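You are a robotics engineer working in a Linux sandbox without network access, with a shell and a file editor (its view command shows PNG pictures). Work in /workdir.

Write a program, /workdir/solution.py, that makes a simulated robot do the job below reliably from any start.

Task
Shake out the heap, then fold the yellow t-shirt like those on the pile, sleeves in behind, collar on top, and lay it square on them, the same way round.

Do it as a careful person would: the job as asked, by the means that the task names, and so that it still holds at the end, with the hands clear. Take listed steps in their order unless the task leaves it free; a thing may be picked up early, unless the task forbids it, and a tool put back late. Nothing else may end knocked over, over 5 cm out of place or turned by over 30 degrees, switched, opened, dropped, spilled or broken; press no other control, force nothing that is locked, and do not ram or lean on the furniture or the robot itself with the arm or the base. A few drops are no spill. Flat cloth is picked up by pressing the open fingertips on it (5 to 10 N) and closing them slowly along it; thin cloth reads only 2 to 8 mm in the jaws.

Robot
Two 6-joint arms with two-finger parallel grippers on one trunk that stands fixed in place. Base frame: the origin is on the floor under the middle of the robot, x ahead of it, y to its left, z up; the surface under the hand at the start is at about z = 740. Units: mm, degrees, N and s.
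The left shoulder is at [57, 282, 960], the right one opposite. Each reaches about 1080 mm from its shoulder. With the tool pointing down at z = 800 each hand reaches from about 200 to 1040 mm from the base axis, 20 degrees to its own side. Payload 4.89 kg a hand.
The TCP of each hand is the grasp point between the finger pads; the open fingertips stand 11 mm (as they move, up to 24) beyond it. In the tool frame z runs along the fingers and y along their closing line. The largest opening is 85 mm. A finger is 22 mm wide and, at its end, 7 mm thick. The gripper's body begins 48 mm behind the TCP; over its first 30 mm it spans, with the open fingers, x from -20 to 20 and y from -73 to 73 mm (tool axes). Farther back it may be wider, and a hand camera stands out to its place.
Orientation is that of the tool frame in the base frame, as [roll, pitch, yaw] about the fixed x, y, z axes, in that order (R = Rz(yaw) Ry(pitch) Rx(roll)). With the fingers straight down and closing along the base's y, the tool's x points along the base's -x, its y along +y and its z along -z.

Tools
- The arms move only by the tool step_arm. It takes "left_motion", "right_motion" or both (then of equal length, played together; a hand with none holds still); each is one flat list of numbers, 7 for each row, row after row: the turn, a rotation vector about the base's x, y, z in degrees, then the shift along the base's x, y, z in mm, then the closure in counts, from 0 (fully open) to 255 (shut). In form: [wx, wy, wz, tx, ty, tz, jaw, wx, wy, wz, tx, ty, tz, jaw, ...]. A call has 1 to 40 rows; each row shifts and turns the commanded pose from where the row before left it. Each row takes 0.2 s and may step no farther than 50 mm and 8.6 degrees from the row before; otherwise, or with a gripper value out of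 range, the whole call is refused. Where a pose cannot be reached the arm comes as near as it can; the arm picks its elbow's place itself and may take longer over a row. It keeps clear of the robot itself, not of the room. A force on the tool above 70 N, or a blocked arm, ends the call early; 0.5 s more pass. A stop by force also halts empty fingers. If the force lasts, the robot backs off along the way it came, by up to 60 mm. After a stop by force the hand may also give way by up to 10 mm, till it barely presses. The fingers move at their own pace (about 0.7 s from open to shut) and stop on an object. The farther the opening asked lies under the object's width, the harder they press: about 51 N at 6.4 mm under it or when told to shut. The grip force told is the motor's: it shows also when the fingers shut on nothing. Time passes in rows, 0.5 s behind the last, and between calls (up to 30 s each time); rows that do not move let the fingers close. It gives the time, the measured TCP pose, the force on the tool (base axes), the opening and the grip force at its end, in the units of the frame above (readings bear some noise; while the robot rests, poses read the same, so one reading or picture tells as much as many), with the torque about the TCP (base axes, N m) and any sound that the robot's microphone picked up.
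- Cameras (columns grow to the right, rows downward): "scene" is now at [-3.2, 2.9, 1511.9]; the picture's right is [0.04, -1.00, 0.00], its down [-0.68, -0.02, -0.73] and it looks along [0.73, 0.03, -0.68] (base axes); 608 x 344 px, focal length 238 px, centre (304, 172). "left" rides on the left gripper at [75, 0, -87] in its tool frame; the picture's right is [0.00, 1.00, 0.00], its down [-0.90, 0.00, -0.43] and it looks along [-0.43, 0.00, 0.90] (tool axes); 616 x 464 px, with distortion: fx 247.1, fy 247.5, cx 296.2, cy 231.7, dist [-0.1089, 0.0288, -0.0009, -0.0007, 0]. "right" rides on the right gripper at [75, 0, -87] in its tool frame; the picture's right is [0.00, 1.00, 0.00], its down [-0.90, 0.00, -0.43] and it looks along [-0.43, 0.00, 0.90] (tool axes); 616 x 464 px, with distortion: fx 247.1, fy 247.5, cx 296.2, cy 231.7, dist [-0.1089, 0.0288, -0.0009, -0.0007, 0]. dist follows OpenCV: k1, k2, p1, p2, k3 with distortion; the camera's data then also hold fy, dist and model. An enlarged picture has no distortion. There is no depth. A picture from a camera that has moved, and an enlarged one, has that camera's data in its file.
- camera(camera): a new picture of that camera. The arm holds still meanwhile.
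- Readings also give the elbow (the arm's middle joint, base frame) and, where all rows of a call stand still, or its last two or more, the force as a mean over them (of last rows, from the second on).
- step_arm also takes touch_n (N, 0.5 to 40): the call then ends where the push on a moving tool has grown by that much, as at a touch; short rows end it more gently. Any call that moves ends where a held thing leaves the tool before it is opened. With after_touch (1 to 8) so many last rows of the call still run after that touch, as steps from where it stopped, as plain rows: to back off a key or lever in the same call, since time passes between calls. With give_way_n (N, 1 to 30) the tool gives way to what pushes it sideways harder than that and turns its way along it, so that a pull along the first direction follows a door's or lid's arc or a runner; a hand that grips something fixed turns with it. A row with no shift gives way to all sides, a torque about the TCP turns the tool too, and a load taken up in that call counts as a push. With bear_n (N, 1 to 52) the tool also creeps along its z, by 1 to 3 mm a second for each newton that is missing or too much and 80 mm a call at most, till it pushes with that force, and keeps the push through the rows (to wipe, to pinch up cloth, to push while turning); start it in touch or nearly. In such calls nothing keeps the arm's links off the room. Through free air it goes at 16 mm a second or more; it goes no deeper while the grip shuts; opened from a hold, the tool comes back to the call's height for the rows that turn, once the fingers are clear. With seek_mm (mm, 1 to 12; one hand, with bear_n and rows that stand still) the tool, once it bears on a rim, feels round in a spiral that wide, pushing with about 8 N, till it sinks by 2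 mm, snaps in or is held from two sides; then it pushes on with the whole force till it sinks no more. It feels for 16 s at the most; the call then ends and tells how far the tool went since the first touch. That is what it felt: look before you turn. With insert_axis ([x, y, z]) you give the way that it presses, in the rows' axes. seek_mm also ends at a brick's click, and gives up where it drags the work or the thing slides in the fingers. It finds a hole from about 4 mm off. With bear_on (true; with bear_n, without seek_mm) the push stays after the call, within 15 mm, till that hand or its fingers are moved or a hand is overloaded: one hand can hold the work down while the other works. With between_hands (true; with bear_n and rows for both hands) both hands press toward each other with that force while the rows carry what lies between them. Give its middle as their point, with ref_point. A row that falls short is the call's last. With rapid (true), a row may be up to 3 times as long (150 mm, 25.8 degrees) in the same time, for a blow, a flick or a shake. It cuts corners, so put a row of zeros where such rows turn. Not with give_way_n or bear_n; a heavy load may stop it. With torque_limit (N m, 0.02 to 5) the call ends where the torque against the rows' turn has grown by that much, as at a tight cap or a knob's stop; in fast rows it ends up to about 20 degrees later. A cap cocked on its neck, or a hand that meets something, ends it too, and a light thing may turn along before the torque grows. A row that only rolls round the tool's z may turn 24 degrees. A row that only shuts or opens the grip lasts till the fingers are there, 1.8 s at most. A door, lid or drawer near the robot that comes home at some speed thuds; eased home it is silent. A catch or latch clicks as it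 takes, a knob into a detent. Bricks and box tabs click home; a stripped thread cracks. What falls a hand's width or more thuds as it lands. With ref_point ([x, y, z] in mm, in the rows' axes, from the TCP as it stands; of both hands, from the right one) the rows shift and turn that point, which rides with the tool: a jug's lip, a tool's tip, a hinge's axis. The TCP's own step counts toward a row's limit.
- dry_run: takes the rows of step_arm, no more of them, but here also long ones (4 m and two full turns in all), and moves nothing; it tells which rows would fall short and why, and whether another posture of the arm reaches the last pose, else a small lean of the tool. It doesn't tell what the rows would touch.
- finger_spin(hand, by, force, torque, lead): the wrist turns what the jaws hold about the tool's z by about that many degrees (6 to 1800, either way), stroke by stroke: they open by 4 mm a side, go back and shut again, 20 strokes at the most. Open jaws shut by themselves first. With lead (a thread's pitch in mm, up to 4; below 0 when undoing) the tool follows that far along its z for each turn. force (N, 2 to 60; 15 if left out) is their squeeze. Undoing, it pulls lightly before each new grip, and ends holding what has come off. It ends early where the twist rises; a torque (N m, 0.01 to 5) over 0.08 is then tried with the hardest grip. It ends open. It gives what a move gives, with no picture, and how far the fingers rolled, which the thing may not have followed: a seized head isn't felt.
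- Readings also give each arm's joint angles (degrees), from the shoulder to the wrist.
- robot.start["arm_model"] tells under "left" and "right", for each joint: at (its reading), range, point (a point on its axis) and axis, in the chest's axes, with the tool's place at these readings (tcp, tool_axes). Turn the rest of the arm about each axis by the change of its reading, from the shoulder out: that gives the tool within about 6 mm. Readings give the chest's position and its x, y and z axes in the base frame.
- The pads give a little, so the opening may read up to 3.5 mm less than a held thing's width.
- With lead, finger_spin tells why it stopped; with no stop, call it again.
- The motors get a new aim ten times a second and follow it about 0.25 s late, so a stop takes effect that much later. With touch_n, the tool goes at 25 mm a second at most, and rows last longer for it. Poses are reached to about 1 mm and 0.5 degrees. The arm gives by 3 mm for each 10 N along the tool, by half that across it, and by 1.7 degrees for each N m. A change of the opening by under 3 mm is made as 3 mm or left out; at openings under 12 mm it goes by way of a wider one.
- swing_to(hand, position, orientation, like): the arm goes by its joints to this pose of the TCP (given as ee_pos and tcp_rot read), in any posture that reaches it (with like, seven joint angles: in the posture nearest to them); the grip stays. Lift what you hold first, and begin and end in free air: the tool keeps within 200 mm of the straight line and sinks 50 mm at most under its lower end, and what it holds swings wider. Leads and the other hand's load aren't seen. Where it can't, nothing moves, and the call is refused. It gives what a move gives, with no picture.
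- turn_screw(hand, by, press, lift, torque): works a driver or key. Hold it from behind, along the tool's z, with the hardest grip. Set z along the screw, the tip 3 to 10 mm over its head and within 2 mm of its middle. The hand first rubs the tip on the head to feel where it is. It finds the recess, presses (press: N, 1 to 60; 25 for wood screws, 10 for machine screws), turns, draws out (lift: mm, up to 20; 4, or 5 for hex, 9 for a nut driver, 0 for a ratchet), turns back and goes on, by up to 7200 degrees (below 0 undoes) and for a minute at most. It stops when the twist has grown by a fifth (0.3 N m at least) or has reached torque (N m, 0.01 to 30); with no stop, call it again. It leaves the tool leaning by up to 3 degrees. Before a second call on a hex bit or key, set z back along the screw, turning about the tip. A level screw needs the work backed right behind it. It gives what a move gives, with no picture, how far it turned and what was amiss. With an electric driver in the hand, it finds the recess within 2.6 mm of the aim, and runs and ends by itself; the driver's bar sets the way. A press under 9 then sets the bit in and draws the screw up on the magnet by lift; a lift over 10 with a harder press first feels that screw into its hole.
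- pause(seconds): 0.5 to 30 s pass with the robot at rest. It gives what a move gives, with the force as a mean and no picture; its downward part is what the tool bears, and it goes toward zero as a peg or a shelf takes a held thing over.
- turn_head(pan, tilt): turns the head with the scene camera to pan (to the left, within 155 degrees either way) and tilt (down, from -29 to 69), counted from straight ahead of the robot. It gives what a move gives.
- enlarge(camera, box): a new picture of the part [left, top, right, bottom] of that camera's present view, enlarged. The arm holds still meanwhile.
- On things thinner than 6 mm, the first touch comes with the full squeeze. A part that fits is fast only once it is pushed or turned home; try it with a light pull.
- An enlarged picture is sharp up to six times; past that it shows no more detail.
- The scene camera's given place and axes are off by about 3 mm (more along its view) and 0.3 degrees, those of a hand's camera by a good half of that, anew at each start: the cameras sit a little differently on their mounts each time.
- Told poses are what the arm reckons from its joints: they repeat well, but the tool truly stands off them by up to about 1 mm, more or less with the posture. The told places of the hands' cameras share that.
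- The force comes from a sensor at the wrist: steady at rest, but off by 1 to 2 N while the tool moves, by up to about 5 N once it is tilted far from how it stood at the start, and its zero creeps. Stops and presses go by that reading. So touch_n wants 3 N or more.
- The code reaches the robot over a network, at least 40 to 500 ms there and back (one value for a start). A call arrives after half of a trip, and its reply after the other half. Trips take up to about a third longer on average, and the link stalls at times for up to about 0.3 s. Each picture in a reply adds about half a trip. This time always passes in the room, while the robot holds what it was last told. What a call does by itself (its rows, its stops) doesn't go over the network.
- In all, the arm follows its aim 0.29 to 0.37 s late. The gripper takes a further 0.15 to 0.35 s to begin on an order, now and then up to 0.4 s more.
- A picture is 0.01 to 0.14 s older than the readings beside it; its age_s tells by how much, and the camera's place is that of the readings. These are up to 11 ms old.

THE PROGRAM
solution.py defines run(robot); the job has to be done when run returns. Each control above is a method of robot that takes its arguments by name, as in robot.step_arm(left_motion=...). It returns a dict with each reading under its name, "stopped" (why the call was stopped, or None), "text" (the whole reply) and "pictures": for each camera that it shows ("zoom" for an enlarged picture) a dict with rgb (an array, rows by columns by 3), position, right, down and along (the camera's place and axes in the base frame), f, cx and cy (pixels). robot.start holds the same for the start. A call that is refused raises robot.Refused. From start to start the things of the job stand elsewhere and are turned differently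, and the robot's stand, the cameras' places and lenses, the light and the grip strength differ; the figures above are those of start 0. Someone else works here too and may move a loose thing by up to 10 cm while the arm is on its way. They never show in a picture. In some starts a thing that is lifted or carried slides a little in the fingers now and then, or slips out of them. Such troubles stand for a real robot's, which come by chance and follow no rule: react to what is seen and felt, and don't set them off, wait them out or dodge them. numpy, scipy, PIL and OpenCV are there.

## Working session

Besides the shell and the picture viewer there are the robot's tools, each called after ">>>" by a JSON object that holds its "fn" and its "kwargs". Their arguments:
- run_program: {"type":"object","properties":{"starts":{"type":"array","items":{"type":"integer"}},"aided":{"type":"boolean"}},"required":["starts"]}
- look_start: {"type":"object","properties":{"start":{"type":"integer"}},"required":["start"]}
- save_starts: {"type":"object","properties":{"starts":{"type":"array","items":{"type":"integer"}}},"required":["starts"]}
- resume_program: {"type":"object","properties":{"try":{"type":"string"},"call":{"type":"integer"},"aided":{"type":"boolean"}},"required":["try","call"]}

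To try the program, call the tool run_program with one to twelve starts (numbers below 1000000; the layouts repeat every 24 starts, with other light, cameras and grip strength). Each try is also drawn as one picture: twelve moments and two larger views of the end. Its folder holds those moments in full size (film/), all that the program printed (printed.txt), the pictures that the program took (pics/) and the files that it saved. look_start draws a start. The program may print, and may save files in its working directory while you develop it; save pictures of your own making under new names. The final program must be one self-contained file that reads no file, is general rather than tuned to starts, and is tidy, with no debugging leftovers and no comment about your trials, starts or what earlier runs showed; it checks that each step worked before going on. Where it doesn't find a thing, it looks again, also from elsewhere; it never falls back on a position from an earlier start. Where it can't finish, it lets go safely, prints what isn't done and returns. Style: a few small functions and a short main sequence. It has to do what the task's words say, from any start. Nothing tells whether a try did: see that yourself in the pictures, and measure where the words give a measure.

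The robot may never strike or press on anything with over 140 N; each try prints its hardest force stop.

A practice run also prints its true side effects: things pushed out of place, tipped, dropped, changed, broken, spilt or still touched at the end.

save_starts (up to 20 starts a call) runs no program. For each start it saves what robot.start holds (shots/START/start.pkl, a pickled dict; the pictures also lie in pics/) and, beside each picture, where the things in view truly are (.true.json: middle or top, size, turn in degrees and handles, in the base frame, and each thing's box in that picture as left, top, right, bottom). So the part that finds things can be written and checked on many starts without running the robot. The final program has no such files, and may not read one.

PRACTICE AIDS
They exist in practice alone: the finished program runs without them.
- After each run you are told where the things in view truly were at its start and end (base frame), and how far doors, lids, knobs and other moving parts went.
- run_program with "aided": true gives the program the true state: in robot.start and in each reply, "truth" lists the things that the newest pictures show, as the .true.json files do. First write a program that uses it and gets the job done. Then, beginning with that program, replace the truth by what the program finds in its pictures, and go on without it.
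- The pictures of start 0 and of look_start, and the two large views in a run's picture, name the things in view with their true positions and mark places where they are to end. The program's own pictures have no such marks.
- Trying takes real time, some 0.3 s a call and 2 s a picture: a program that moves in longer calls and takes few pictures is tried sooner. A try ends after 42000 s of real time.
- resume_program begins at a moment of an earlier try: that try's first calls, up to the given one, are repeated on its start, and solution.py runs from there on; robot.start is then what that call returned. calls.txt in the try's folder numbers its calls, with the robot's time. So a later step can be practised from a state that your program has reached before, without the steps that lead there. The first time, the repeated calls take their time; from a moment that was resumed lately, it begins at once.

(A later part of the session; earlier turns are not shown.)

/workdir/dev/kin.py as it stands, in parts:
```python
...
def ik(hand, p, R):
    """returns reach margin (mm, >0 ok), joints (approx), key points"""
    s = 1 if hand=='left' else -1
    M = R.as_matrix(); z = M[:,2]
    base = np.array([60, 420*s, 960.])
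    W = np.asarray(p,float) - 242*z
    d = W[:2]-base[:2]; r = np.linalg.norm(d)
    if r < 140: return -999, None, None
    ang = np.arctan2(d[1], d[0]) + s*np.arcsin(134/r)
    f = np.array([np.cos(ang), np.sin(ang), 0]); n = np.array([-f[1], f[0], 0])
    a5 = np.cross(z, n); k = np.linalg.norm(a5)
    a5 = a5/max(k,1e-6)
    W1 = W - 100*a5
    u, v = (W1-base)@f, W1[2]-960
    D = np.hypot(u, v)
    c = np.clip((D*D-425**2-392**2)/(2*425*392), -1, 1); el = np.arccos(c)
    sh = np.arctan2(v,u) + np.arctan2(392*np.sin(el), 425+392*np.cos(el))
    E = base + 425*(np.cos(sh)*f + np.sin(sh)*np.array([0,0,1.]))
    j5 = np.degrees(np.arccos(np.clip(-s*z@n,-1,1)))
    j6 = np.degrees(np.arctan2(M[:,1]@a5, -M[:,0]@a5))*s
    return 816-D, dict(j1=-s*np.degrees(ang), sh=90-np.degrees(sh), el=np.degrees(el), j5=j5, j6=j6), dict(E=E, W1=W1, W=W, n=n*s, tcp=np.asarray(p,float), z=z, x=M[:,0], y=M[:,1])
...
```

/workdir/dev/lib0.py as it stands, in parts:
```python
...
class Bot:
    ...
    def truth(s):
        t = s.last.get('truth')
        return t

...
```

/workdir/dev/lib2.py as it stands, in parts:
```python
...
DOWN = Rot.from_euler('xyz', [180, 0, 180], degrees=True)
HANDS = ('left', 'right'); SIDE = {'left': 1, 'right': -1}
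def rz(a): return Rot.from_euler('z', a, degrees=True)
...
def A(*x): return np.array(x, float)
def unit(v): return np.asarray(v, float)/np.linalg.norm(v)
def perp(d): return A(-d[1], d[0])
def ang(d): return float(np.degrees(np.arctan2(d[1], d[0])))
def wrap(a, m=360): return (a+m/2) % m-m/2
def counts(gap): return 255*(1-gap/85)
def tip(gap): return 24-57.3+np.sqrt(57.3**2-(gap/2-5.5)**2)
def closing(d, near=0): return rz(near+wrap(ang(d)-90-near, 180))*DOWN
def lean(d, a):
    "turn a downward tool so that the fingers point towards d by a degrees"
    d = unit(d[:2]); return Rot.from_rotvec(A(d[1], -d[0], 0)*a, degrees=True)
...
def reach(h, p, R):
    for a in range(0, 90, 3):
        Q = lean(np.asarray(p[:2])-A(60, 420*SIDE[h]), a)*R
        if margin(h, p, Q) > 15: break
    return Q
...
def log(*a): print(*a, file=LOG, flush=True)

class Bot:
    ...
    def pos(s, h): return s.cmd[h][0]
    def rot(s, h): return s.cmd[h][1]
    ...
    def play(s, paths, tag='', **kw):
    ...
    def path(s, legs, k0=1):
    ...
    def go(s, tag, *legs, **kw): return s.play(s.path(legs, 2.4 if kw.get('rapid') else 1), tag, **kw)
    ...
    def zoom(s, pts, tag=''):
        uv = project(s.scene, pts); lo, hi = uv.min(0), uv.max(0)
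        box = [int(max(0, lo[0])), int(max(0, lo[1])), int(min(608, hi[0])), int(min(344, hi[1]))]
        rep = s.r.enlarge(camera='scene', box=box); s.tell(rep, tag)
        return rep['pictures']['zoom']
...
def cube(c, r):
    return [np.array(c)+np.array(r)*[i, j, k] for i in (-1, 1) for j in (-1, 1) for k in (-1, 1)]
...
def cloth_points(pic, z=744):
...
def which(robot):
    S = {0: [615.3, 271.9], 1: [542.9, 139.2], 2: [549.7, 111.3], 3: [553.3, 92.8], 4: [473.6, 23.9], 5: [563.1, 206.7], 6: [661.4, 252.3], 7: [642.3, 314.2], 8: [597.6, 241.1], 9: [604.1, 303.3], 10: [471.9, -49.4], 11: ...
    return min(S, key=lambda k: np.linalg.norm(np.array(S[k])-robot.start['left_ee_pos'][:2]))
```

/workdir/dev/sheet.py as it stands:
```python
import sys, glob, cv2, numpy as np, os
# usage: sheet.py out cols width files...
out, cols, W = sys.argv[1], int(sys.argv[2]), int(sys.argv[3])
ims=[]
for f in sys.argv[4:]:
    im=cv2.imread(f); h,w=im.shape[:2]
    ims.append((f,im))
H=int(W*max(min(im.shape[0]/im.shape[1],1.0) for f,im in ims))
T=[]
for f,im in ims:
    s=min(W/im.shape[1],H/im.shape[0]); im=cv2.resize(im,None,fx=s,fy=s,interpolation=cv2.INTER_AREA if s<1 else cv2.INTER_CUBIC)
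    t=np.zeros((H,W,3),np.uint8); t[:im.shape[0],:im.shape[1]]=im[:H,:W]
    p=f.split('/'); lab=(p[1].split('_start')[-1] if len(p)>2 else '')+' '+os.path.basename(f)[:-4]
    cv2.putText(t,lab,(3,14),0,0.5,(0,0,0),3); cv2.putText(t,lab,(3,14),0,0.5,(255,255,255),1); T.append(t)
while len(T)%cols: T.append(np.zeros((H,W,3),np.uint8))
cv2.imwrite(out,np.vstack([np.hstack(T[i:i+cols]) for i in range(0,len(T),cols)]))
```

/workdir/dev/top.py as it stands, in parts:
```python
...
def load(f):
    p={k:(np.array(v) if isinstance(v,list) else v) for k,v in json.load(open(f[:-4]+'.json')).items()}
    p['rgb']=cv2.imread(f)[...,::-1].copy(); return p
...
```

```bash
cd /workdir; sed -i "s/-M\[:,0\]@a5))\*s/-M[:,0]@a5))*-s/" dev/kin.py
cat > dev/e3.py <<'E'
V = {12: dict(first=(26, 15), mode='direct', put='near', bear=True,  fg=(36, 30), tilt=40, rows=2),
     13: dict(first=(32, 20), mode='direct', put='top',  bear=False, fg=(28, 22), tilt=40, rows=1),
     15: dict(first=(50, 43), mode='hang', put='near', bear=False, fg=(36, 30), tilt=0, rows=2),
     16: dict(first=(50, 43), mode='hang', put='top',  bear=True,  fg=(28, 22), tilt=20, rows=1),
     7:  dict(first=(50, 43), mode='drag', put='', bear=True,  fg=(36, 26), tilt=40, rows=2),
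     11: dict(first=(40, 33), mode='hang', put='far', bear=False, fg=(36, 36), tilt=40, rows=2)}
TZ = 740.
PARK = {'left': (A(450, 500, 1000), DOWN), 'right': (A(450, -480, 1000), DOWN)}

def pinch(b, v, spots, gap, deep, thick=2, yaw={}):
    "spots: hand -> (edge point, inward direction)"
    G = {}
    for h, (e, u) in spots.items():
        p = e[:2]+u*(deep-gap/2); R = closing(u, yaw.get(h, 0))
        G[h] = p, R, u
    z = TZ+tip(gap)+thick
    b.go('over', {h: ([*p, z+70], R, counts(gap)) for h, (p, R, u) in G.items()}, {h: () for h in G}, rapid=True)
    b.go('down', {h: ([*p, z+10],) for h, (p, R, u) in G.items()}, {h: ([*p, z-1.5],) for h, (p, R, u) in G.items()})
    n = v['rows']
    legs = [{h: ([*(p+u*gap/2*k/n), z-1.5+1.5*k/n], None, counts(gap*(1-k/n))) for h, (p, R, u) in G.items()} for k in range(1, n+1)]
    if v['bear']:
        legs = [{h: ([*l[h][0][:2], z-1.5], None, l[h][2]) for h in l} for l in legs]
        b.go('close', *legs, bear_n=7)
    else: b.go('close', *legs)
    return {h: b.rot(h).inv().apply([*u, 0]) for h, (p, R, u) in G.items()}

def corner(b, pts, k):
    c = b.oc[k][:2]; near = pts[np.linalg.norm(pts-c, axis=1) < 45]
    if len(near) < 20: return c, unit(b.c[:2]-c)
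    u = unit(near.mean(0)-c); near = pts[np.linalg.norm(pts-c, axis=1) < 20]
    if len(near): c = c+u*max(-15, ((near-c)@u).min())
    return c, u

def park(b, hands, gap=30, up=80):
    b.go('open', {h: (None, None, counts(gap)) for h in hands})
    b.go('away', {h: (b.pos(h)-b.rot(h).apply([0, 0, 35]),) for h in hands}, {h: (b.pos(h)-b.rot(h).apply([0, 0, 35])+[0, 0, up],) for h in hands}, {h: PARK[h] for h in hands}, rapid=True)

def table(b, tag, c=(560, 130), r=(260, 330)): return cloth_points(b.zoom(cube([*c, 740], [*r, 0]), tag))

def hang_and_lay(b, v, h, k, y0):
    s = SIDE[h]; top = A(480, y0, 1340); yaw = rz(ang(b.rot(h).apply([-1, 0, 0])))
    b.go('lift', {h: (b.pos(h)+[0, 0, 90],)}, {h: (top, reach(h, top, yaw*DOWN))})
    b.zoom(cube([480, y0, 1060], [80, 160, 300]), 'hang')
    b.zoom(cube([480, y0, 900], [80, 120, 140]), 'hang2')
    other = b.oc[k]; hem = b.oc[:2][np.argmin(b.oc[:2, 2])]
    want = dict(near=180, far=0, top=-90*s)[v['put']]
    turn = wrap(want-ang(other-hem)); y1 = ang(yaw.apply([1, 0, 0]))+turn
    y1 = wrap(y1)
    y1 = np.clip(y1, -140 if s > 0 else -120, 120 if s > 0 else 140) if abs(y1) < 175 else -140*s
    y_0 = ang(yaw.apply([1, 0, 0])); log('turn', turn, 'yaw', y_0, y1)
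    low = min(b.oc[:, 2].min(), b.neck[2])-15; log('hang length', 1340-24-low)
    z0 = 1340-(low-TZ)+10
    b.go('turn', *[{h: (top, reach(h, top, rz(y_0+(y1-y_0)*f)*DOWN))} for f in (.5, 1)])
    b.zoom(cube([480, y0, 900], [80, 120, 140]), 'turned')
    mid = A(480, y0+s*20, min(z0, 1340)); end = A(450, y0+s*400, mid[2]-330)
    b.go('lay', {h: (mid, reach(h, mid, rz(y1)*DOWN))}, {h: (end, rz(y1)*DOWN)})
    return b.rot(h).inv().apply([0, -s, 0])

def fold_path(b, v, moves, tilt, k=0.75, zend=14):
    "moves: hand -> end point (xy); arcs over"
    n = max(8, int(max(np.linalg.norm(e-b.pos(h)[:2]) for h, e in moves.items())*1.4/45)+1); P = {}
    for h, e in moves.items():
        p0 = b.pos(h)[:2]; R0 = b.rot(h); r = np.linalg.norm(e-p0)/2; P[h] = []
        for i in range(1, n+1):
            f = i/n; w = (1-np.cos(np.pi*f))/2*0.5+f*0.5
            t = A(*(p0+(e-p0)*w), TZ+2+k*r*2*np.sqrt(max(0, w*(1-w)))+zend*min(1, 3*f))
            R = lean(p0-e, tilt*f)*R0
            P[h].append((t-R.apply([0, 0, 24]), R, 255))
    # split long rows
    Q = {h: [] for h in P}
    for i in range(n):
        prev = {h: (P[h][i-1] if i else (b.pos(h), b.rot(h), 255)) for h in P}
        m = int(max(np.linalg.norm(P[h][i][0]-prev[h][0]) for h in P)//49)+1
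        for h in P: Q[h] += [(prev[h][0]+(P[h][i][0]-prev[h][0])*j/m, P[h][i][1], 255) for j in range(1, m+1)]
    b.play(Q, 'fold')

def run(robot):
    b = Bot(robot); k = which(robot); v = V[k]; log(k, v)
    for c in robot.start['pictures']: pass
    b.tell(robot.start)
    b.go('cal', dict(left=([400, 300, 850], DOWN, counts(40)), right=([400, -250, 850], DOWN, counts(40))), dict(left=([400, 300, 768],), right=([400, -250, 768],), step=45), rapid=True)
    b.go('bear', dict(left=(), right=(), n=4), bear_n=7)
    b.go('park', dict(left=([400, 300, 850],), right=([400, -250, 850],)), PARK, rapid=True)
    if k in (12, 13):
        def dry(tag, l, r):
            rows = {h+'_motion': [*(R*b.rot(h).inv()).as_rotvec(degrees=True).tolist(), *(np.array(p)-b.pos(h)).tolist(), 100] for h, (p, R) in (('left', l), ('right', r))}
            try: log('DRY', tag, robot.dry_run(**rows)['text'])
            except Exception as e: log('DRY', tag, repr(e))
        if k == 12:
            dry('a', ([730, 250, 765], DOWN), ([330, 360, 765], DOWN))
            dry('b', ([330, 40, 765], DOWN), ([730, 140, 765], DOWN))
            dry('c', ([330, -160, 765], DOWN), ([730, -50, 765], DOWN))
            dry('d', ([330, 100, 765], DOWN), ([730, 100, 765], DOWN))
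        else:
            for d in (50, 65, 80):
                dry('half %d' % d, ([330, 100+d, 765], rz(-90)*DOWN), ([330, 100-d, 765], rz(90)*DOWN))
            dry('half lean', ([330, 160, 765], lean([0, -1], 15)*rz(-90)*DOWN), ([330, 40, 765], lean([0, 1], 15)*rz(90)*DOWN))
    pts = cloth_points(b.zoom(cube(b.c, [140, 140, 30]), 'heap'))
    D = b.oc[3][:2]; u = unit(b.c[:2]-D)
    U = {}
    if v['mode'] == 'direct':
        e = D+rz(ang(u)+62).apply([-12, 0, 0])[:2]; u = rz(ang(u)+62-50).apply([1, 0, 0])[:2]
        U.update(pinch(b, v, {'left': (e, u)}, *v['first']))
        U['left'] = hang_and_lay(b, v, 'left', 2, 60)
        U.update(pinch(b, v, {'right': corner(b, table(b, 'laid'), 2)}, 40, 32))
    else:
        pinch(b, v, {'left': (D, u)}, *v['first'], thick=7)
        p = b.pos('left')
        b.go('drag', dict(left=(p+[0, 0, 40],)), dict(left=([*(p[:2]-u*120), 820],)), dict(left=([500, 400, 800],)))
        park(b, ['left'], gap=45)
        U.update(pinch(b, v, {'right': corner(b, table(b, 'dragged'), 2)}, 40, 32))
        if v['mode'] == 'drag':
            p = b.pos('right')
            b.go('drag', dict(right=(p+[0, -60, 100],)), dict(right=([430, -380, 900],)))
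            U['right'] = b.rot('right').inv().apply([0, 1, 0])
        else:
            U['right'] = hang_and_lay(b, v, 'right', 3, 130)
        U.update(pinch(b, v, {'left': corner(b, table(b, 'laid', c=(500, 50)), 3)}, 40, 32))
    line = unit((b.pos('left')-b.pos('right'))[:2]); mass = np.sign((b.c[:2]-b.pos('right')[:2])@-perp(line)); log('mass side', mass)
    R = {}
    for h in HANDS:
        y = ang(b.rot(h).apply([-1, 0, 0])); u = b.rot(h).apply(U[h])
        R[h] = closing([1, 0], y+wrap(ang([mass, 0])-ang(u))*0.9); y2 = ang(R[h].apply([-1, 0, 0])); log(h, 'yaw', y, y2)
    Y = 110
    def both(x, half, z): return {h: ([x, Y+SIDE[h]*half, z], reach(h, [x, Y+SIDE[h]*half, z], R[h])) for h in HANDS}
    b.go('rise', {h: (b.pos(h)+[0, 0, 60],) for h in HANDS}, both(600, 190, 1220))
    b.zoom(cube([600, Y, 1000], [40, 300, 250]), 'both')
    b.go('stretch', dict(both(600, 300, 1220), step=10), touch_n=3)
    half = np.linalg.norm(b.pos('left')-b.pos('right'))/2; log('half', half); half -= 8
    b.go('shake', *[dict(both(x, half, z), step=149) for x, z in ((600, 1220), (700, 1270), (600, 1200), (700, 1270), (600, 1200), (600, 1200), (650, 1220))], rapid=True)
    b.zoom(cube([650, Y, 1000], [40, 300, 250]), 'shaken')
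    low = b.oc[:2, 2].min(); z0 = 1220-(low-TZ)+15; log('z0', z0)
    b.go('lay', both(800, half, z0+20), both(760, half, z0-20), both(370, half, 800), both(310, half, 778))
    park(b, HANDS)
    pts = table(b, 'flat', c=(530, Y), r=(280, 300))
    if b.tee['lies_open'] < 0.8: print('not open', b.tee['lies_open']); return
    hm = b.oc[:2, :2].mean(0); a = unit(perp(b.oc[0, :2]-b.oc[1, :2])); a *= np.sign(a@(hm-b.neck[:2])); l = perp(a); l *= np.sign(l[1])
    o = (hm+b.neck[:2])/2; w = 90
    for s, far, near in ((1, 'left', 'right'), (-1, 'right', 'left')):
        hem = max(b.oc[:2, :2], key=lambda p: s*p@l); sl = max(b.oc[2:, :2], key=lambda p: s*p@l)
        def edge(p):
            band = pts[np.abs((pts-p)@a) < 8]; band = band[np.abs((band-p)@l) < 50]
            return p+s*l*(s*(band-p)@l).max() if len(band) else p
        spots = {far: (edge(hem-a*22), -s*l), near: (edge(sl+a*20), -s*l)}
        pinch(b, v, spots, *v['fg'])
        fold_path(b, v, {h: b.pos(h)[:2]-s*l*(2*(s*(b.pos(h)[:2]-o)@l-w)-4) for h in HANDS}, v['tilt'], zend=14 if s > 0 else 18)
        park(b, HANDS, gap=22)
        pts = table(b, 'side', c=(530, Y), r=(280, 300))
    t = (pts-o)@a; q = (pts-o)@l; mid = (np.percentile(q, 2)+np.percentile(q, 98))/2
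    spots = {h: (o+l*(mid+SIDE[h]*68)+a*t[np.abs(q-mid-SIDE[h]*68) < 8].min(), a) for h in HANDS}
    pinch(b, v, spots, 45, 36, thick=6, yaw=dict(left=-90, right=90))
    fold_path(b, v, {h: b.pos(h)[:2]+a*(t.max()-36-(b.pos(h)[:2]-o)@a) for h in HANDS}, v['tilt']*0.75, k=0.6, zend=26)
    park(b, HANDS, gap=30)
    pts = table(b, 'half', c=(630, Y), r=(180, 200))
    t = (pts-o)@a; q = (pts-o)@l; mid = (np.percentile(q, 2)+np.percentile(q, 98))/2; Lp = t.max()-t.min(); log('packet', Lp, np.ptp(q))
    pinch(b, v, {'right': (o+l*mid+a*t.min(), a)}, 65, 42, thick=12, yaw=dict(right=90))
    if not hasattr(b, 'pile'): b.zoom(cube([750, -250, 760], [250, 200, 0]))
    pc = np.array(b.pile['centre'])[:2]; pa = rz(b.pile['yaw']+90).apply([1, 0, 0])[:2]
    R0 = b.rot('right'); R1 = lean(pa, 45)*rz(ang(pa)-ang(a))*R0; p = b.pos('right'); Lh = Lp-42
    def at(xy, z, R): return dict(right=(A(*xy, z)-R.apply([0, 0, 24]), R))
    b.go('lift', at(p[:2]+a*Lh*0.3, TZ+Lh*0.7, R0), at(p[:2]+a*Lh*0.8, TZ+Lh+70, lean(a, 20)*R0), at(pc+pa*105, 782+Lh+30, R1))
    b.zoom(cube([*pc, 880], [130, 160, 130]), 'carried')
    b.go('lay', at(pc+pa*112, 782+Lh-5, R1), at(pc+pa*(114-Lh*0.55), 782+Lh*0.55, R1), at(pc+pa*(114-Lh), 782+24, R1), *[{}])
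    park(b, ['right'], gap=40)
    b.zoom(cube([*pc, 790], [160, 160, 30]), 'end')
E
cat > dev/mock.py <<'E'
"""Kinematic stand-in: checks row limits and reach, replays canned pictures/truth."""
import sys, pickle, numpy as np
sys.path.insert(0,'/workdir/dev')
from kin import ik
from scipy.spatial.transform import Rotation as Rot
class Refused(Exception): pass
class Mock:
    Refused = Refused
    def __init__(s, start):
        s.start = pickle.load(open(f'/workdir/shots/{start}/start.pkl','rb')); s.t=0; s.calls=0
        s.P={h:(np.array(s.start[h+'_ee_pos']),Rot.from_euler('xyz',s.start[h+'_tcp_rot'],degrees=True)) for h in('left','right')}
        s.gap={'left':85,'right':85}; s.verbose=True; s.j6={'left':0,'right':0}
    def reply(s, stopped=None):
        r=dict(s.start); r.update(time=round(s.t,1),stopped=stopped,pictures={},text='head pan, tilt')
        for h,(p,R) in s.P.items():
            r[h+'_ee_pos']=p.round(1).tolist(); r[h+'_tcp_rot']=R.as_euler('xyz',degrees=True).tolist(); r[h+'_finger_gap']=max(3.,s.gap[h])
        return r
    def step_arm(s,left_motion=None,right_motion=None,**kw):
        s.calls+=1; M={h:np.array(m).reshape(-1,7) for h,m in(('left',left_motion),('right',right_motion)) if m is not None}
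        n={len(m) for m in M.values()}; assert len(n)==1, n; n=n.pop(); assert 1<=n<=40
        k=3 if kw.get('rapid') else 1; worst={}; stopped=None
        for i in range(n):
            for h,m in M.items():
                r=m[i]
                if np.linalg.norm(r[:3])>8.6*k or np.linalg.norm(r[3:6])>50*k or not 0<=r[6]<=255: raise Refused(f'row {i} {h} {r}')
                p,R=s.P[h]; s.P[h]=p,R=p+r[3:6],Rot.from_rotvec(r[:3],degrees=True)*R; s.gap[h]=85*(1-r[6]/255)
                mg,j,_=ik(h,p,R)
                if mg<0 or abs(j['j6'])>172 or abs(j['j6']-s.j6[h])>100 or j['j5']>168 or j['j5']<12 or j['el']>150: worst[h]=(i,p.round(),round(mg),{a:round(b) for a,b in (j or {}).items()})
                if j: s.j6[h]=j['j6']
            s.t+=0.2; s.moved()
            if kw.get('touch_n') and s.touched(i,n): stopped='touch'; break
        s.t+=0.8
        if worst and s.verbose: print('  REACH call',s.calls,worst)
        return s.reply(stopped)
    def moved(s): pass
    def touched(s,i,n): return i>=n//2
    def dry_run(s,**k): return {'text':'dry'}
E
cat > dev/t3.py <<'E'
import sys, os, json; sys.path[:0]=['/workdir','/workdir/dev']
os.chdir('/tmp')
from mock import *
import solution as S, numpy as np
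for st in S.V:
    class M(Mock):
        def enlarge(s,camera,box):
            assert box[2]>box[0] and box[3]>box[1], box
            return dict(pictures={'zoom':s.start['pictures']['scene']},truth=s.start['truth'])
    m=M(st); T=json.load(open(f'/workdir/shots/{st}/pics/000_scene.true.json'))['things']; m.start['truth']=T
    rect=lambda x0,x1,y0,y1: np.mgrid[x0:x1:2.,y0:y1:2.].reshape(2,-1).T
    tell=S.Bot.tell; P=[None]
    def fake(b,rep,tag=''):
        tell(b,rep,tag); P[0]=rect(300,740,-40,260)
        if tag.startswith('hang') or tag=='turned': b.oc=np.array([[500,100,1000],[520,80,800],[450,100,850],[450,100,850.]])
        if tag=='dragged': b.oc[2]=[640,100,742]
        if tag=='laid': b.oc[2:]=[420,80,742]; b.c=np.array([520,0,742.])
        if tag=='shaken': b.oc[:2,2]=800
        if tag in('flat','side'):
            b.oc=np.array([[730,260,742],[730,-40,742],[330,350,742],[330,-130,742.]]); b.neck=np.array([300,110,742.]); b.tee['lies_open']=1
        if tag=='side': P[0]=rect(300,740,20,200)
        if tag=='half': P[0]=rect(515,740,20,200)
    S.Bot.tell=fake; S.cloth_points=lambda pic: P[0]
    S.run(m); print(st,'t',m.t,m.calls); S.Bot.tell=tell
E
cat dev/lib2.py dev/e3.py > solution.py; python3 dev/t3.py
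```

```text
/workdir/solution.py:11: RuntimeWarning: invalid value encountered in divide
  def unit(v): return np.asarray(v, float)/np.linalg.norm(v)
Traceback (most recent call last):
  File "/workdir/dev/t3.py", line 24, in <module>
    S.run(m); print(st,'t',m.t,m.calls); S.Bot.tell=tell
    ~~~~~^^^
  File "/workdir/solution.py", line 216, in run
    U.update(pinch(b, v, {'right': corner(b, table(b, 'laid'), 2)}, 40, 32))
             ~~~~~^^^^^^^^^^^^^^^^^^^^^^^^^^^^^^^^^^^^^^^^^^^^^^^^^^^^^^^^^
  File "/workdir/solution.py", line 125, in pinch
    p = e[:2]+u*(deep-gap/2); R = closing(u, yaw.get(h, 0))
                                  ~~~~~~~^^^^^^^^^^^^^^^^^^
  File "/workdir/solution.py", line 17, in closing
    def closing(d, near=0): return rz(near+wrap(ang(d)-90-near, 180))*DOWN
                                   ~~~~~~~~~~~~~~~~~~~~~~~~~~~~~~~~~~^~~~~
  File "scipy/spatial/transform/_rotation.pyx", line 2692, in scipy.spatial.transform._rotation.Rotation.__mul__
  File "scipy/spatial/transform/_rotation.pyx", line 870, in scipy.spatial.transform._rotation.Rotation.__init__
ValueError: Found zero norm quaternions in `quat`.
```

```bash
cd /workdir; sed -i 's/b.oc\[2\]=\[640,100,742\]/b.oc[2]=[640,100,742]; P[0]=rect(400,640,100,300)/; s/b.oc\[2:\]=\[420,80,742\];/b.oc[2:]=[420,80,742]; P[0]=rect(420,600,80,300) if st in (12,13) else rect(420,600,-200,80);/' dev/t3.py; python3 dev/t3.py
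```

```text
  REACH call 16 {'left': (18, array([310., 352., 778.]), 680, {'j1': -16, 'sh': -3, 'el': 161, 'j5': 90, 'j6': 74})}
  REACH call 17 {'left': (0, array([310., 352., 778.]), 680, {'j1': -16, 'sh': -3, 'el': 161, 'j5': 90, 'j6': 74})}
  REACH call 18 {'left': (1, array([310., 352., 893.]), 603, {'j1': -16, 'sh': -32, 'el': 150, 'j5': 90, 'j6': 74})}
  REACH call 28 {'left': (9, array([350., 151., 778.]), 635, {'j1': -4, 'sh': 20, 'el': 155, 'j5': 50, 'j6': -5})}
  REACH call 29 {'left': (0, array([350., 151., 778.]), 635, {'j1': -4, 'sh': 20, 'el': 155, 'j5': 50, 'j6': -5})}
  REACH call 30 {'left': (1, array([350., 174., 885.]), 603, {'j1': -9, 'sh': -12, 'el': 150, 'j5': 51, 'j6': -11}), 'right': (1, array([708.,  84., 885.]), -24, {'j1': 37, 'sh': 79, 'el': 0, 'j5': 121, 'j6': 45})}
  REACH call 36 {'right': (1, array([732.,  41., 899.]), -26, {'j1': 22, 'sh': 77, 'el': 0, 'j5': 79, 'j6': -71})}
12 t 85.60000000000032 43
  REACH call 13 {'left': (10, array([ 525.,  380., 1145.]), 266, {'j1': -12, 'sh': -6, 'el': 95, 'j5': 90, 'j6': -177})}
  REACH call 16 {'left': (18, array([310., 352., 778.]), 680, {'j1': -16, 'sh': -3, 'el': 161, 'j5': 90, 'j6': -106})}
  REACH call 17 {'left': (0, array([310., 352., 778.]), 680, {'j1': -16, 'sh': -3, 'el': 161, 'j5': 90, 'j6': -106})}
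  REACH call 18 {'left': (1, array([310., 352., 893.]), 603, {'j1': -16, 'sh': -32, 'el': 150, 'j5': 90, 'j6': -106})}
  REACH call 28 {'left': (9, array([350., 159., 778.]), 637, {'j1': -6, 'sh': 19, 'el': 155, 'j5': 50, 'j6': -8}), 'right': (9, array([708.,  69., 778.]), 0, {'j1': 36, 'sh': 84, 'el': 5, 'j5': 121, 'j6': 44})}
  REACH call 29 {'left': (0, array([350., 159., 778.]), 637, {'j1': -6, 'sh': 19, 'el': 155, 'j5': 50, 'j6': -8}), 'right': (0, array([708.,  69., 778.]), 0, {'j1': 36, 'sh': 84, 'el': 5, 'j5': 121, 'j6': 44})}
  REACH call 30 {'left': (1, array([350., 182., 885.]), 604, {'j1': -11, 'sh': -13, 'el': 150, 'j5': 51, 'j6': -14}), 'right': (1, array([708.,  92., 885.]), -30, {'j1': 38, 'sh': 79, 'el': 0, 'j5': 121, 'j6': 45})}
  REACH call 36 {'right': (1, array([732.,  41., 899.]), -26, {'j1': 22, 'sh': 77, 'el': 0, 'j5': 79, 'j6': -71})}
13 t 87.40000000000033 43
  REACH call 22 {'left': (18, array([310., 352., 778.]), 680, {'j1': -16, 'sh': -3, 'el': 161, 'j5': 90, 'j6': 74})}
  REACH call 23 {'left': (0, array([310., 352., 778.]), 680, {'j1': -16, 'sh': -3, 'el': 161, 'j5': 90, 'j6': 74})}
  REACH call 24 {'left': (1, array([310., 352., 893.]), 603, {'j1': -16, 'sh': -32, 'el': 150, 'j5': 90, 'j6': 74})}
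15 t 97.00000000000044 49
  REACH call 22 {'left': (18, array([310., 352., 778.]), 680, {'j1': -16, 'sh': -3, 'el': 161, 'j5': 90, 'j6': 74})}
  REACH call 23 {'left': (0, array([310., 352., 778.]), 680, {'j1': -16, 'sh': -3, 'el': 161, 'j5': 90, 'j6': 74})}
  REACH call 24 {'left': (1, array([310., 352., 893.]), 603, {'j1': -16, 'sh': -32, 'el': 150, 'j5': 90, 'j6': 74})}
16 t 95.80000000000041 49
  REACH call 20 {'left': (18, array([310., 352., 778.]), 680, {'j1': -16, 'sh': -3, 'el': 161, 'j5': 90, 'j6': 74})}
  REACH call 21 {'left': (0, array([310., 352., 778.]), 680, {'j1': -16, 'sh': -3, 'el': 161, 'j5': 90, 'j6': 74})}
  REACH call 22 {'left': (1, array([310., 352., 893.]), 603, {'j1': -16, 'sh': -32, 'el': 150, 'j5': 90, 'j6': 74})}
  REACH call 32 {'left': (9, array([350., 155., 778.]), 636, {'j1': -5, 'sh': 19, 'el': 155, 'j5': 50, 'j6': -7})}
  REACH call 33 {'left': (0, array([350., 155., 778.]), 636, {'j1': -5, 'sh': 19, 'el': 155, 'j5': 50, 'j6': -7})}
  REACH call 34 {'left': (1, array([350., 178., 885.]), 603, {'j1': -10, 'sh': -12, 'el': 150, 'j5': 51, 'j6': -13}), 'right': (1, array([708.,  88., 885.]), -27, {'j1': 37, 'sh': 79, 'el': 0, 'j5': 121, 'j6': 45})}
  REACH call 40 {'right': (1, array([731.,  41., 899.]), -26, {'j1': 22, 'sh': 77, 'el': 0, 'j5': 79, 'j6': -71})}
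7 t 92.20000000000039 47
  REACH call 19 {'right': (8, array([ 505., -200., 1125.]), 260, {'j1': 11, 'sh': -2, 'el': 94, 'j5': 90, 'j6': -176})}
  REACH call 22 {'left': (18, array([310., 352., 778.]), 680, {'j1': -16, 'sh': -3, 'el': 161, 'j5': 90, 'j6': 74})}
  REACH call 23 {'left': (0, array([310., 352., 778.]), 680, {'j1': -16, 'sh': -3, 'el': 161, 'j5': 90, 'j6': 74})}
  REACH call 24 {'left': (1, array([310., 352., 893.]), 603, {'j1': -16, 'sh': -32, 'el': 150, 'j5': 90, 'j6': 74})}
  REACH call 34 {'left': (9, array([350., 145., 778.]), 632, {'j1': -3, 'sh': 20, 'el': 154, 'j5': 50, 'j6': -4})}
  REACH call 35 {'left': (0, array([350., 145., 778.]), 632, {'j1': -3, 'sh': 20, 'el': 154, 'j5': 50, 'j6': -4})}
  REACH call 36 {'left': (1, array([350., 168., 885.]), 603, {'j1': -8, 'sh': -11, 'el': 150, 'j5': 50, 'j6': -10}), 'right': (1, array([708.,  78., 885.]), -20, {'j1': 37, 'sh': 79, 'el': 0, 'j5': 121, 'j6': 44})}
  REACH call 42 {'right': (1, array([732.,  41., 899.]), -26, {'j1': 22, 'sh': 77, 'el': 0, 'j5': 79, 'j6': -71})}
11 t 100.80000000000045 49
```

```bash
cd /workdir; python3 - <<'E'
s=open('dev/e3.py').read()
s=s.replace("y1 = np.clip(y1, -140 if s > 0 else -120, 120 if s > 0 else 140) if abs(y1) < 175 else -140*s","y1 = np.clip(y1, -130, 130)")
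s=s.replace("Y = 110","Y = 80").replace("both(370, half, 800), both(310, half, 778)","both(390, half, 800), both(335, half, 778)").replace("both(800, half, z0+20), both(760, half, z0-20)","both(810, half, z0+20), both(770, half, z0-20)")
open('dev/e3.py','w').write(s)
E
cat dev/lib2.py dev/e3.py > solution.py; python3 dev/t3.py | grep -v "el': 1[56]" | cut -c1-200
```

```text
  REACH call 36 {'right': (1, array([732.,  41., 899.]), -26, {'j1': 22, 'sh': 77, 'el': 0, 'j5': 79, 'j6': -71})}
12 t 85.60000000000032 43
  REACH call 13 {'left': (9, array([ 521.,  371., 1141.]), 271, {'j1': -11, 'sh': -7, 'el': 97, 'j5': 90, 'j6': -175})}
  REACH call 36 {'right': (1, array([732.,  41., 899.]), -26, {'j1': 22, 'sh': 77, 'el': 0, 'j5': 79, 'j6': -71})}
13 t 87.20000000000033 43
15 t 97.00000000000044 49
16 t 95.6000000000004 49
  REACH call 40 {'right': (1, array([731.,  41., 899.]), -26, {'j1': 22, 'sh': 77, 'el': 0, 'j5': 79, 'j6': -71})}
7 t 92.20000000000039 47
  REACH call 19 {'right': (8, array([ 505., -211., 1125.]), 264, {'j1': 9, 'sh': -2, 'el': 95, 'j5': 90, 'j6': -177})}
  REACH call 42 {'right': (1, array([732.,  41., 899.]), -26, {'j1': 22, 'sh': 77, 'el': 0, 'j5': 79, 'j6': -71})}
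11 t 100.80000000000045 49
```

>>> {"fn": "run_program", "kwargs": {"starts": [12,13,15,16,7,11], "aided": true}}

```text
start 12: the program ran to its end; ended at 47 s after 30 calls; force stops 0; side effects: none; picture: runs/006_start12/film.png
truly, at the start (base frame, mm): yellow t-shirt middle [803.0, 56.0, 762.0], its own corners (two of the hem, then the upper outer ends) [[766.0, 15.0, 743.0], [804.0, 63.0, 742.0], [858.0, 13.0, 741.0], [716.0, 144.0, 742.0]], the middle of its top edge [831.0, 107.0, 742.0], 22% lying open; folded green t-shirt middle [652.0, -235.0, 771.0], turned -96.0 degrees; folded blue t-shirt middle [662.0, -237.0, 750.0], turned -98.0 degrees
truly, at the end (base frame, mm): yellow t-shirt middle [438.0, 62.0, 745.0], its own corners (two of the hem, then the upper outer ends) [[640.0, 229.0, 744.0], [646.0, -92.0, 743.0], [330.0, -169.0, 755.0], [342.0, 296.0, 755.0]], the middle of its top edge [424.0, 54.0, 746.0], 75% lying open; folded green t-shirt middle [652.0, -235.0, 771.0], turned -96.0 degrees; folded blue t-shirt middle [662.0, -237.0, 750.0], turned -98.0 degrees
truly, parts that move: table lamp switch slides from 0 (shut) to 2 (open) mm: -0 at the start, -0 to -0 on the way, -0 at the end
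not open 0.75

start 13: the program ran to its end; ended at 42 s after 30 calls; force stops 0; side effects: none; picture: runs/006_start13/film.png
truly, at the start (base frame, mm): yellow t-shirt middle [786.0, 4.0, 762.0], its own corners (two of the hem, then the upper outer ends) [[746.0, -34.0, 743.0], [788.0, 11.0, 742.0], [837.0, -44.0, 741.0], [708.0, 99.0, 742.0]], the middle of its top edge [818.0, 52.0, 742.0], 22% lying open; folded green t-shirt middle [655.0, -227.0, 771.0], turned -100.0 degrees; folded blue t-shirt middle [665.0, -230.0, 750.0], turned -102.0 degrees
truly, at the end (base frame, mm): yellow t-shirt middle [414.0, 43.0, 746.0], its own corners (two of the hem, then the upper outer ends) [[612.0, 176.0, 744.0], [587.0, -115.0, 754.0], [334.0, -137.0, 758.0], [345.0, 288.0, 756.0]], the middle of its top edge [442.0, 60.0, 746.0], 65% lying open; folded green t-shirt middle [655.0, -227.0, 771.0], turned -100.0 degrees; folded blue t-shirt middle [665.0, -230.0, 750.0], turned -102.0 degrees
truly, parts that move: table lamp switch slides from 0 (shut) to 2 (open) mm: -0 at the start, -0 to -0 on the way, -0 at the end
not open 0.65

start 15: the program ran to its end; ended at 63 s after 33 calls; force stops 0; side effects: none; picture: runs/006_start15/film.png
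truly, at the start (base frame, mm): yellow t-shirt middle [770.0, 60.0, 762.0], its own corners (two of the hem, then the upper outer ends) [[716.0, 46.0, 743.0], [775.0, 65.0, 742.0], [791.0, -7.0, 741.0], [748.0, 181.0, 742.0]], the middle of its top edge [821.0, 86.0, 742.0], 22% lying open; folded green t-shirt middle [820.0, -242.0, 771.0], turned -100.0 degrees; folded blue t-shirt middle [830.0, -245.0, 750.0], turned -102.0 degrees
truly, at the end (base frame, mm): yellow t-shirt middle [369.0, 130.0, 752.0], its own corners (two of the hem, then the upper outer ends) [[388.0, 364.0, 756.0], [363.0, 198.0, 743.0], [304.0, -118.0, 751.0], [329.0, 286.0, 746.0]], the middle of its top edge [417.0, 59.0, 742.0], 39% lying open
not open 0.39

start 16: the program ran to its end; ended at 51 s after 33 calls; force stops 0; side effects: none; picture: runs/006_start16/film.png
truly, at the start (base frame, mm): yellow t-shirt middle [768.0, 14.0, 762.0], its own corners (two of the hem, then the upper outer ends) [[726.0, -22.0, 743.0], [771.0, 20.0, 742.0], [816.0, -37.0, 741.0], [695.0, 113.0, 742.0]], the middle of its top edge [803.0, 60.0, 742.0], 22% lying open; folded green t-shirt middle [869.0, -237.0, 771.0], turned -91.0 degrees
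truly, at the end (base frame, mm): yellow t-shirt middle [544.0, 2.0, 754.0], its own corners (two of the hem, then the upper outer ends) [[607.0, 110.0, 742.0], [524.0, -143.0, 741.0], [505.0, -216.0, 757.0], [578.0, 238.0, 749.0]], the middle of its top edge [451.0, 26.0, 742.0], 39% lying open
truly, parts that move: table lamp switch slides from 0 (shut) to 2 (open) mm: -0 at the start, -0 to -0 on the way, -0 at the end
not open 0.39

start 7: the program ran to its end; ended at 53 s after 28 calls; force stops 0; side effects: none; picture: runs/006_start7/film.png
truly, at the start (base frame, mm): yellow t-shirt middle [804.0, 10.0, 762.0], its own corners (two of the hem, then the upper outer ends) [[760.0, -24.0, 743.0], [807.0, 17.0, 742.0], [850.0, -43.0, 741.0], [736.0, 113.0, 742.0]], the middle of its top edge [841.0, 55.0, 742.0], 22% lying open; folded green t-shirt middle [682.0, -211.0, 771.0], turned -93.0 degrees; folded blue t-shirt middle [692.0, -211.0, 750.0], turned -96.0 degrees
truly, at the end (base frame, mm): yellow t-shirt middle [428.0, 89.0, 745.0], its own corners (two of the hem, then the upper outer ends) [[642.0, 234.0, 742.0], [616.0, -82.0, 752.0], [336.0, -142.0, 761.0], [343.0, 331.0, 753.0]], the middle of its top edge [422.0, 92.0, 746.0], 74% lying open; folded green t-shirt middle [682.0, -211.0, 771.0], turned -93.0 degrees; folded blue t-shirt middle [692.0, -211.0, 750.0], turned -96.0 degrees
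truly, parts that move: table lamp switch slides from 0 (shut) to 2 (open) mm: -0 at the start, -0 to -0 on the way, -0 at the end
not open 0.74

start 11: the program ran to its end; ended at 58 s after 33 calls; force stops 0; side effects: none; picture: runs/006_start11/film.png
truly, at the start (base frame, mm): yellow t-shirt middle [786.0, 3.0, 762.0], its own corners (two of the hem, then the upper outer ends) [[748.0, -38.0, 743.0], [787.0, 10.0, 742.0], [840.0, -41.0, 741.0], [700.0, 92.0, 742.0]], the middle of its top edge [814.0, 54.0, 742.0], 22% lying open; folded green t-shirt middle [736.0, -230.0, 771.0], turned -103.0 degrees; folded blue t-shirt middle [745.0, -230.0, 750.0], turned -106.0 degrees
truly, at the end (base frame, mm): yellow t-shirt middle [390.0, 122.0, 748.0], its own corners (two of the hem, then the upper outer ends) [[436.0, 359.0, 742.0], [552.0, 74.0, 747.0], [349.0, -136.0, 745.0], [350.0, 295.0, 756.0]], the middle of its top edge [473.0, 63.0, 748.0], 51% lying open; folded green t-shirt middle [736.0, -230.0, 771.0], turned -103.0 degrees; table lamp switch middle [836.0, -650.0, 842.0], slid to -0.0 (shut 0.0, open 2.0)
truly, parts that move: table lamp switch slides from 0 (shut) to 2 (open) mm: -0 at the start, -0 to -0 on the way, -0 at the end
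not open 0.51
```

```bash
cd /workdir; ls runs/006_start12 runs/006_start12/pics | tr '\n' ' '; python3 dev/sheet.py dev/s.png 7 280 $(for s in 12 13; do ls runs/006_start$s/pics/*zoom.png | tail -7; done; for s in 15 16 11; do ls runs/006_start$s/pics/*zoom.png | tail -8 | sed 3d; done;  ls runs/006_start7/pics/*zoom.png); cat runs/006_start12/log.txt | cut -c1-330
```

```text
runs/006_start12: calls.txt film film.png log.txt pics printed.txt solution.py  runs/006_start12/pics: 000_left.json 000_left.png 000_right.json 000_right.png 000_scene.json 000_scene.png 009_zoom.json 009_zoom.png 015_zoom.json 015_zoom.png 016_zoom.json 016_zoom.png 019_zoom.json 019_zoom.png 021_zoom.json 021_zoom.png 028_zoom.json 028_zoom.png 032_zoom.json 032_zoom.png 037_zoom.json 037_zoom.png 12 {'first': (26, 15), 'mode': 'direct', 'put': 'near', 'bear': True, 'fg': (36, 30), 'tilt': 40, 'rows': 2}
  TRUTH  ABCD [[766, 15, 743], [804, 63, 742], [858, 13, 741], [716, 144, 742]] N [831, 107, 742] c [803, 56, 762] open 0.22 top 805.0 
cal[5] t=1.8 w=5 | l [400, 300, 768] d[0.0, -0.1, 0.0] F[0.4, -0.2, 0.3] gap 40.8 gf 0.1 | r [400, -250, 768] d[-0.2, 0.0, -0.2] F[1.0, -0.7, 0.3] gap 40.0 gf 0.0
bear[4] t=3.4 w=9 | l [400, 300, 768] d[0.0, -0.2, -6.2] F[-0.9, -0.8, 5.4] gap 40.8 gf 0.2 | r [400, -250, 768] d[-0.2, 0.0, -5.5] F[-1.6, -0.5, 8.3] gap 40.0 gf 0.0
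park[4] t=4.9 w=14 | l [450, 500, 1000] d[-0.7, -0.1, -2.2] F[-0.2, -0.1, -0.4] gap 40.8 gf 0.0 | r [450, -480, 1000] d[0.3, 0.5, -3.7] F[0.4, -0.6, 0.0] gap 40.0 gf 0.1
DRY a every row is in reach
DRY b every row is in reach
DRY c every row is in reach
DRY d every row is in reach
  TRUTH heap ABCD [[766, 15, 743], [804, 63, 742], [858, 13, 741], [716, 144, 742]] N [831, 107, 742] c [803, 56, 762] open 0.22 top 805.0 
over[6] t=7.7 w=25 | l [706, 139, 836] d[-0.4, -0.3, -1.3] F[0.0, 0.8, -0.4] gap 25.7 gf 0.1
down[3] t=9.0 w=42 | l [706, 139, 764] d[0.3, -0.1, 1.0] F[-0.1, 0.2, 5.8] gap 25.7 gf 0.1
close[2] t=10.9 w=105 | l [717, 132, 764] d[-0.6, -0.0, 1.1] F[-1.3, 0.7, 7.9] gap 2.0 gf 58.6
lift[14] t=14.5 w=198 | l [480, 60, 1340] d[-0.4, 1.0, -2.9] F[0.5, -0.5, -0.5] gap 2.0 gf 58.6
  TRUTH hang ABCD [[522, 85, 970], [467, 40, 809], [527, 45, 831], [485, 71, 1313]] N [476, 86, 1049] c [481, 43, 1029] open 0.14 top 1324.0 
  TRUTH hang2 ABCD [[513, 95, 969], [465, 60, 809], [519, 64, 830], [485, 71, 1313]] N [468, 92, 1050] c [480, 53, 1029] open 0.13 top 1324.0 
turn 175.76360520094113 yaw 56.80000000000002 -127.43639479905886
hang length 522.0
turn[22] t=20.0 w=295 | l [480, 60, 1340] d[0.2, 0.7, -2.4] F[0.2, 0.0, -0.1] gap 1.5 gf 58.5
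  TRUTH turned ABCD [[437, 35, 969], [499, 57, 809], [438, 65, 830], [475, 54, 1313]] N [483, 28, 1050] c [483, 68, 1029] open 0.13 top 1325.0 
lay[12] t=23.4 w=368 | l [450, 460, 966] d[0.3, 0.3, -2.8] F[0.6, -0.1, -0.6] gap 1.5 gf 58.7
  TRUTH laid ABCD [[442, 216, 786], [494, 105, 742], [425, 91, 752], [446, 453, 939]] N [490, 296, 754] c [464, 283, 777] open 0.34 top 950.0 
over[7] t=25.8 w=427 | r [425, 106, 834] d[-0.6, -0.1, -2.7] F[0.4, -0.5, 0.4] gap 40.0 gf 0.0
down[3] t=27.4 w=467 | r [425, 106, 763] d[0.5, 2.0, 2.7] F[-0.3, 1.5, 12.0] gap 40.8 gf 2.2
close[2] t=29.3 w=526 | r [424, 126, 763] d[1.1, 0.1, 5.3] F[0.5, -2.4, 12.7] gap 4.8 gf 21.2
mass side 1.0
left yaw -127.43639479905887 -89.99999999999999
right yaw 0.9999999999999954 -89.99999999999999
rise[13] t=32.7 w=630 | l [600, 270, 1220] d[-0.1, -0.4, -3.2] F[-0.2, -0.2, 0.0] gap 1.5 gf 58.8 | r [600, -110, 1220] d[-0.9, -0.7, -6.2] F[0.5, 0.5, 0.4] gap 4.1 gf 59.2
  TRUTH both ABCD [[638, 211, 853], [596, -90, 858], [598, -112, 1199], [600, 261, 1192]] N [655, 37, 1092] c [604, 63, 1053] open 0.23 top 1206.0 
stretch[11] t=35.7 w=717 | l [600, 380, 1220] d[0.2, -66.6, -3.4] F[0.2, -2.3, -0.4] gap 2.0 gf 58.2 | r [600, -220, 1220] d[-0.8, 65.6, -5.9] F[0.2, 1.4, 1.0] gap 4.1 gf 58.5
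    ["stopped in row 6 (left hand): the force on the tool changed by as much as was asked; the commanded pose now lies on the row's line, as far along as the tool got"]
half 233.9038744869353
shake[7] t=38.6 w=799 | l [650, 306, 1220] d[-0.2, 0.3, -0.6] F[0.1, -1.4, 0.3] gap 1.5 gf 58.8 | r [650, -146, 1220] d[0.1, -0.1, -0.8] F[0.9, 0.8, -0.4] gap 4.1 gf 58.3
  TRUTH shaken ABCD [[702, 217, 885], [689, -80, 879], [649, -147, 1205], [650, 298, 1195]] N [696, 54, 1120] c [663, 64, 1087] open 0.2 top 1212.0 
z0 1096.0
lay[18] t=43.2 w=915 | l [335, 306, 778] d[0.3, 0.5, 0.6] F[0.8, -1.1, 0.7] gap 1.5 gf 59.4 | r [335, -146, 778] d[-0.1, -0.1, -0.3] F[1.3, 0.7, 0.6] gap 4.1 gf 58.5
open[1] t=44.8 w=952 | l [335, 306, 778] d[-0.7, 0.5, 0.7] F[0.8, -0.3, 0.0] gap 29.6 gf 0.1 | r [335, -146, 778] d[0.0, 0.0, -0.3] F[1.1, 0.3, 0.1] gap 29.9 gf 0.1
away[7] t=47.0 w=981 | l [450, 500, 1000] d[-0.1, 0.3, 0.4] F[0.2, -0.3, 0.2] gap 29.6 gf 0.0 | r [450, -480, 1000] d[-0.4, 0.7, 0.5] F[-0.3, -0.4, 0.1] gap 29.9 gf 0.1
  TRUTH flat ABCD [[640, 229, 744], [646, -92, 743], [330, -169, 755], [342, 296, 755]] N [424, 54, 746] c [438, 62, 745] open 0.75 top 767.0 
```

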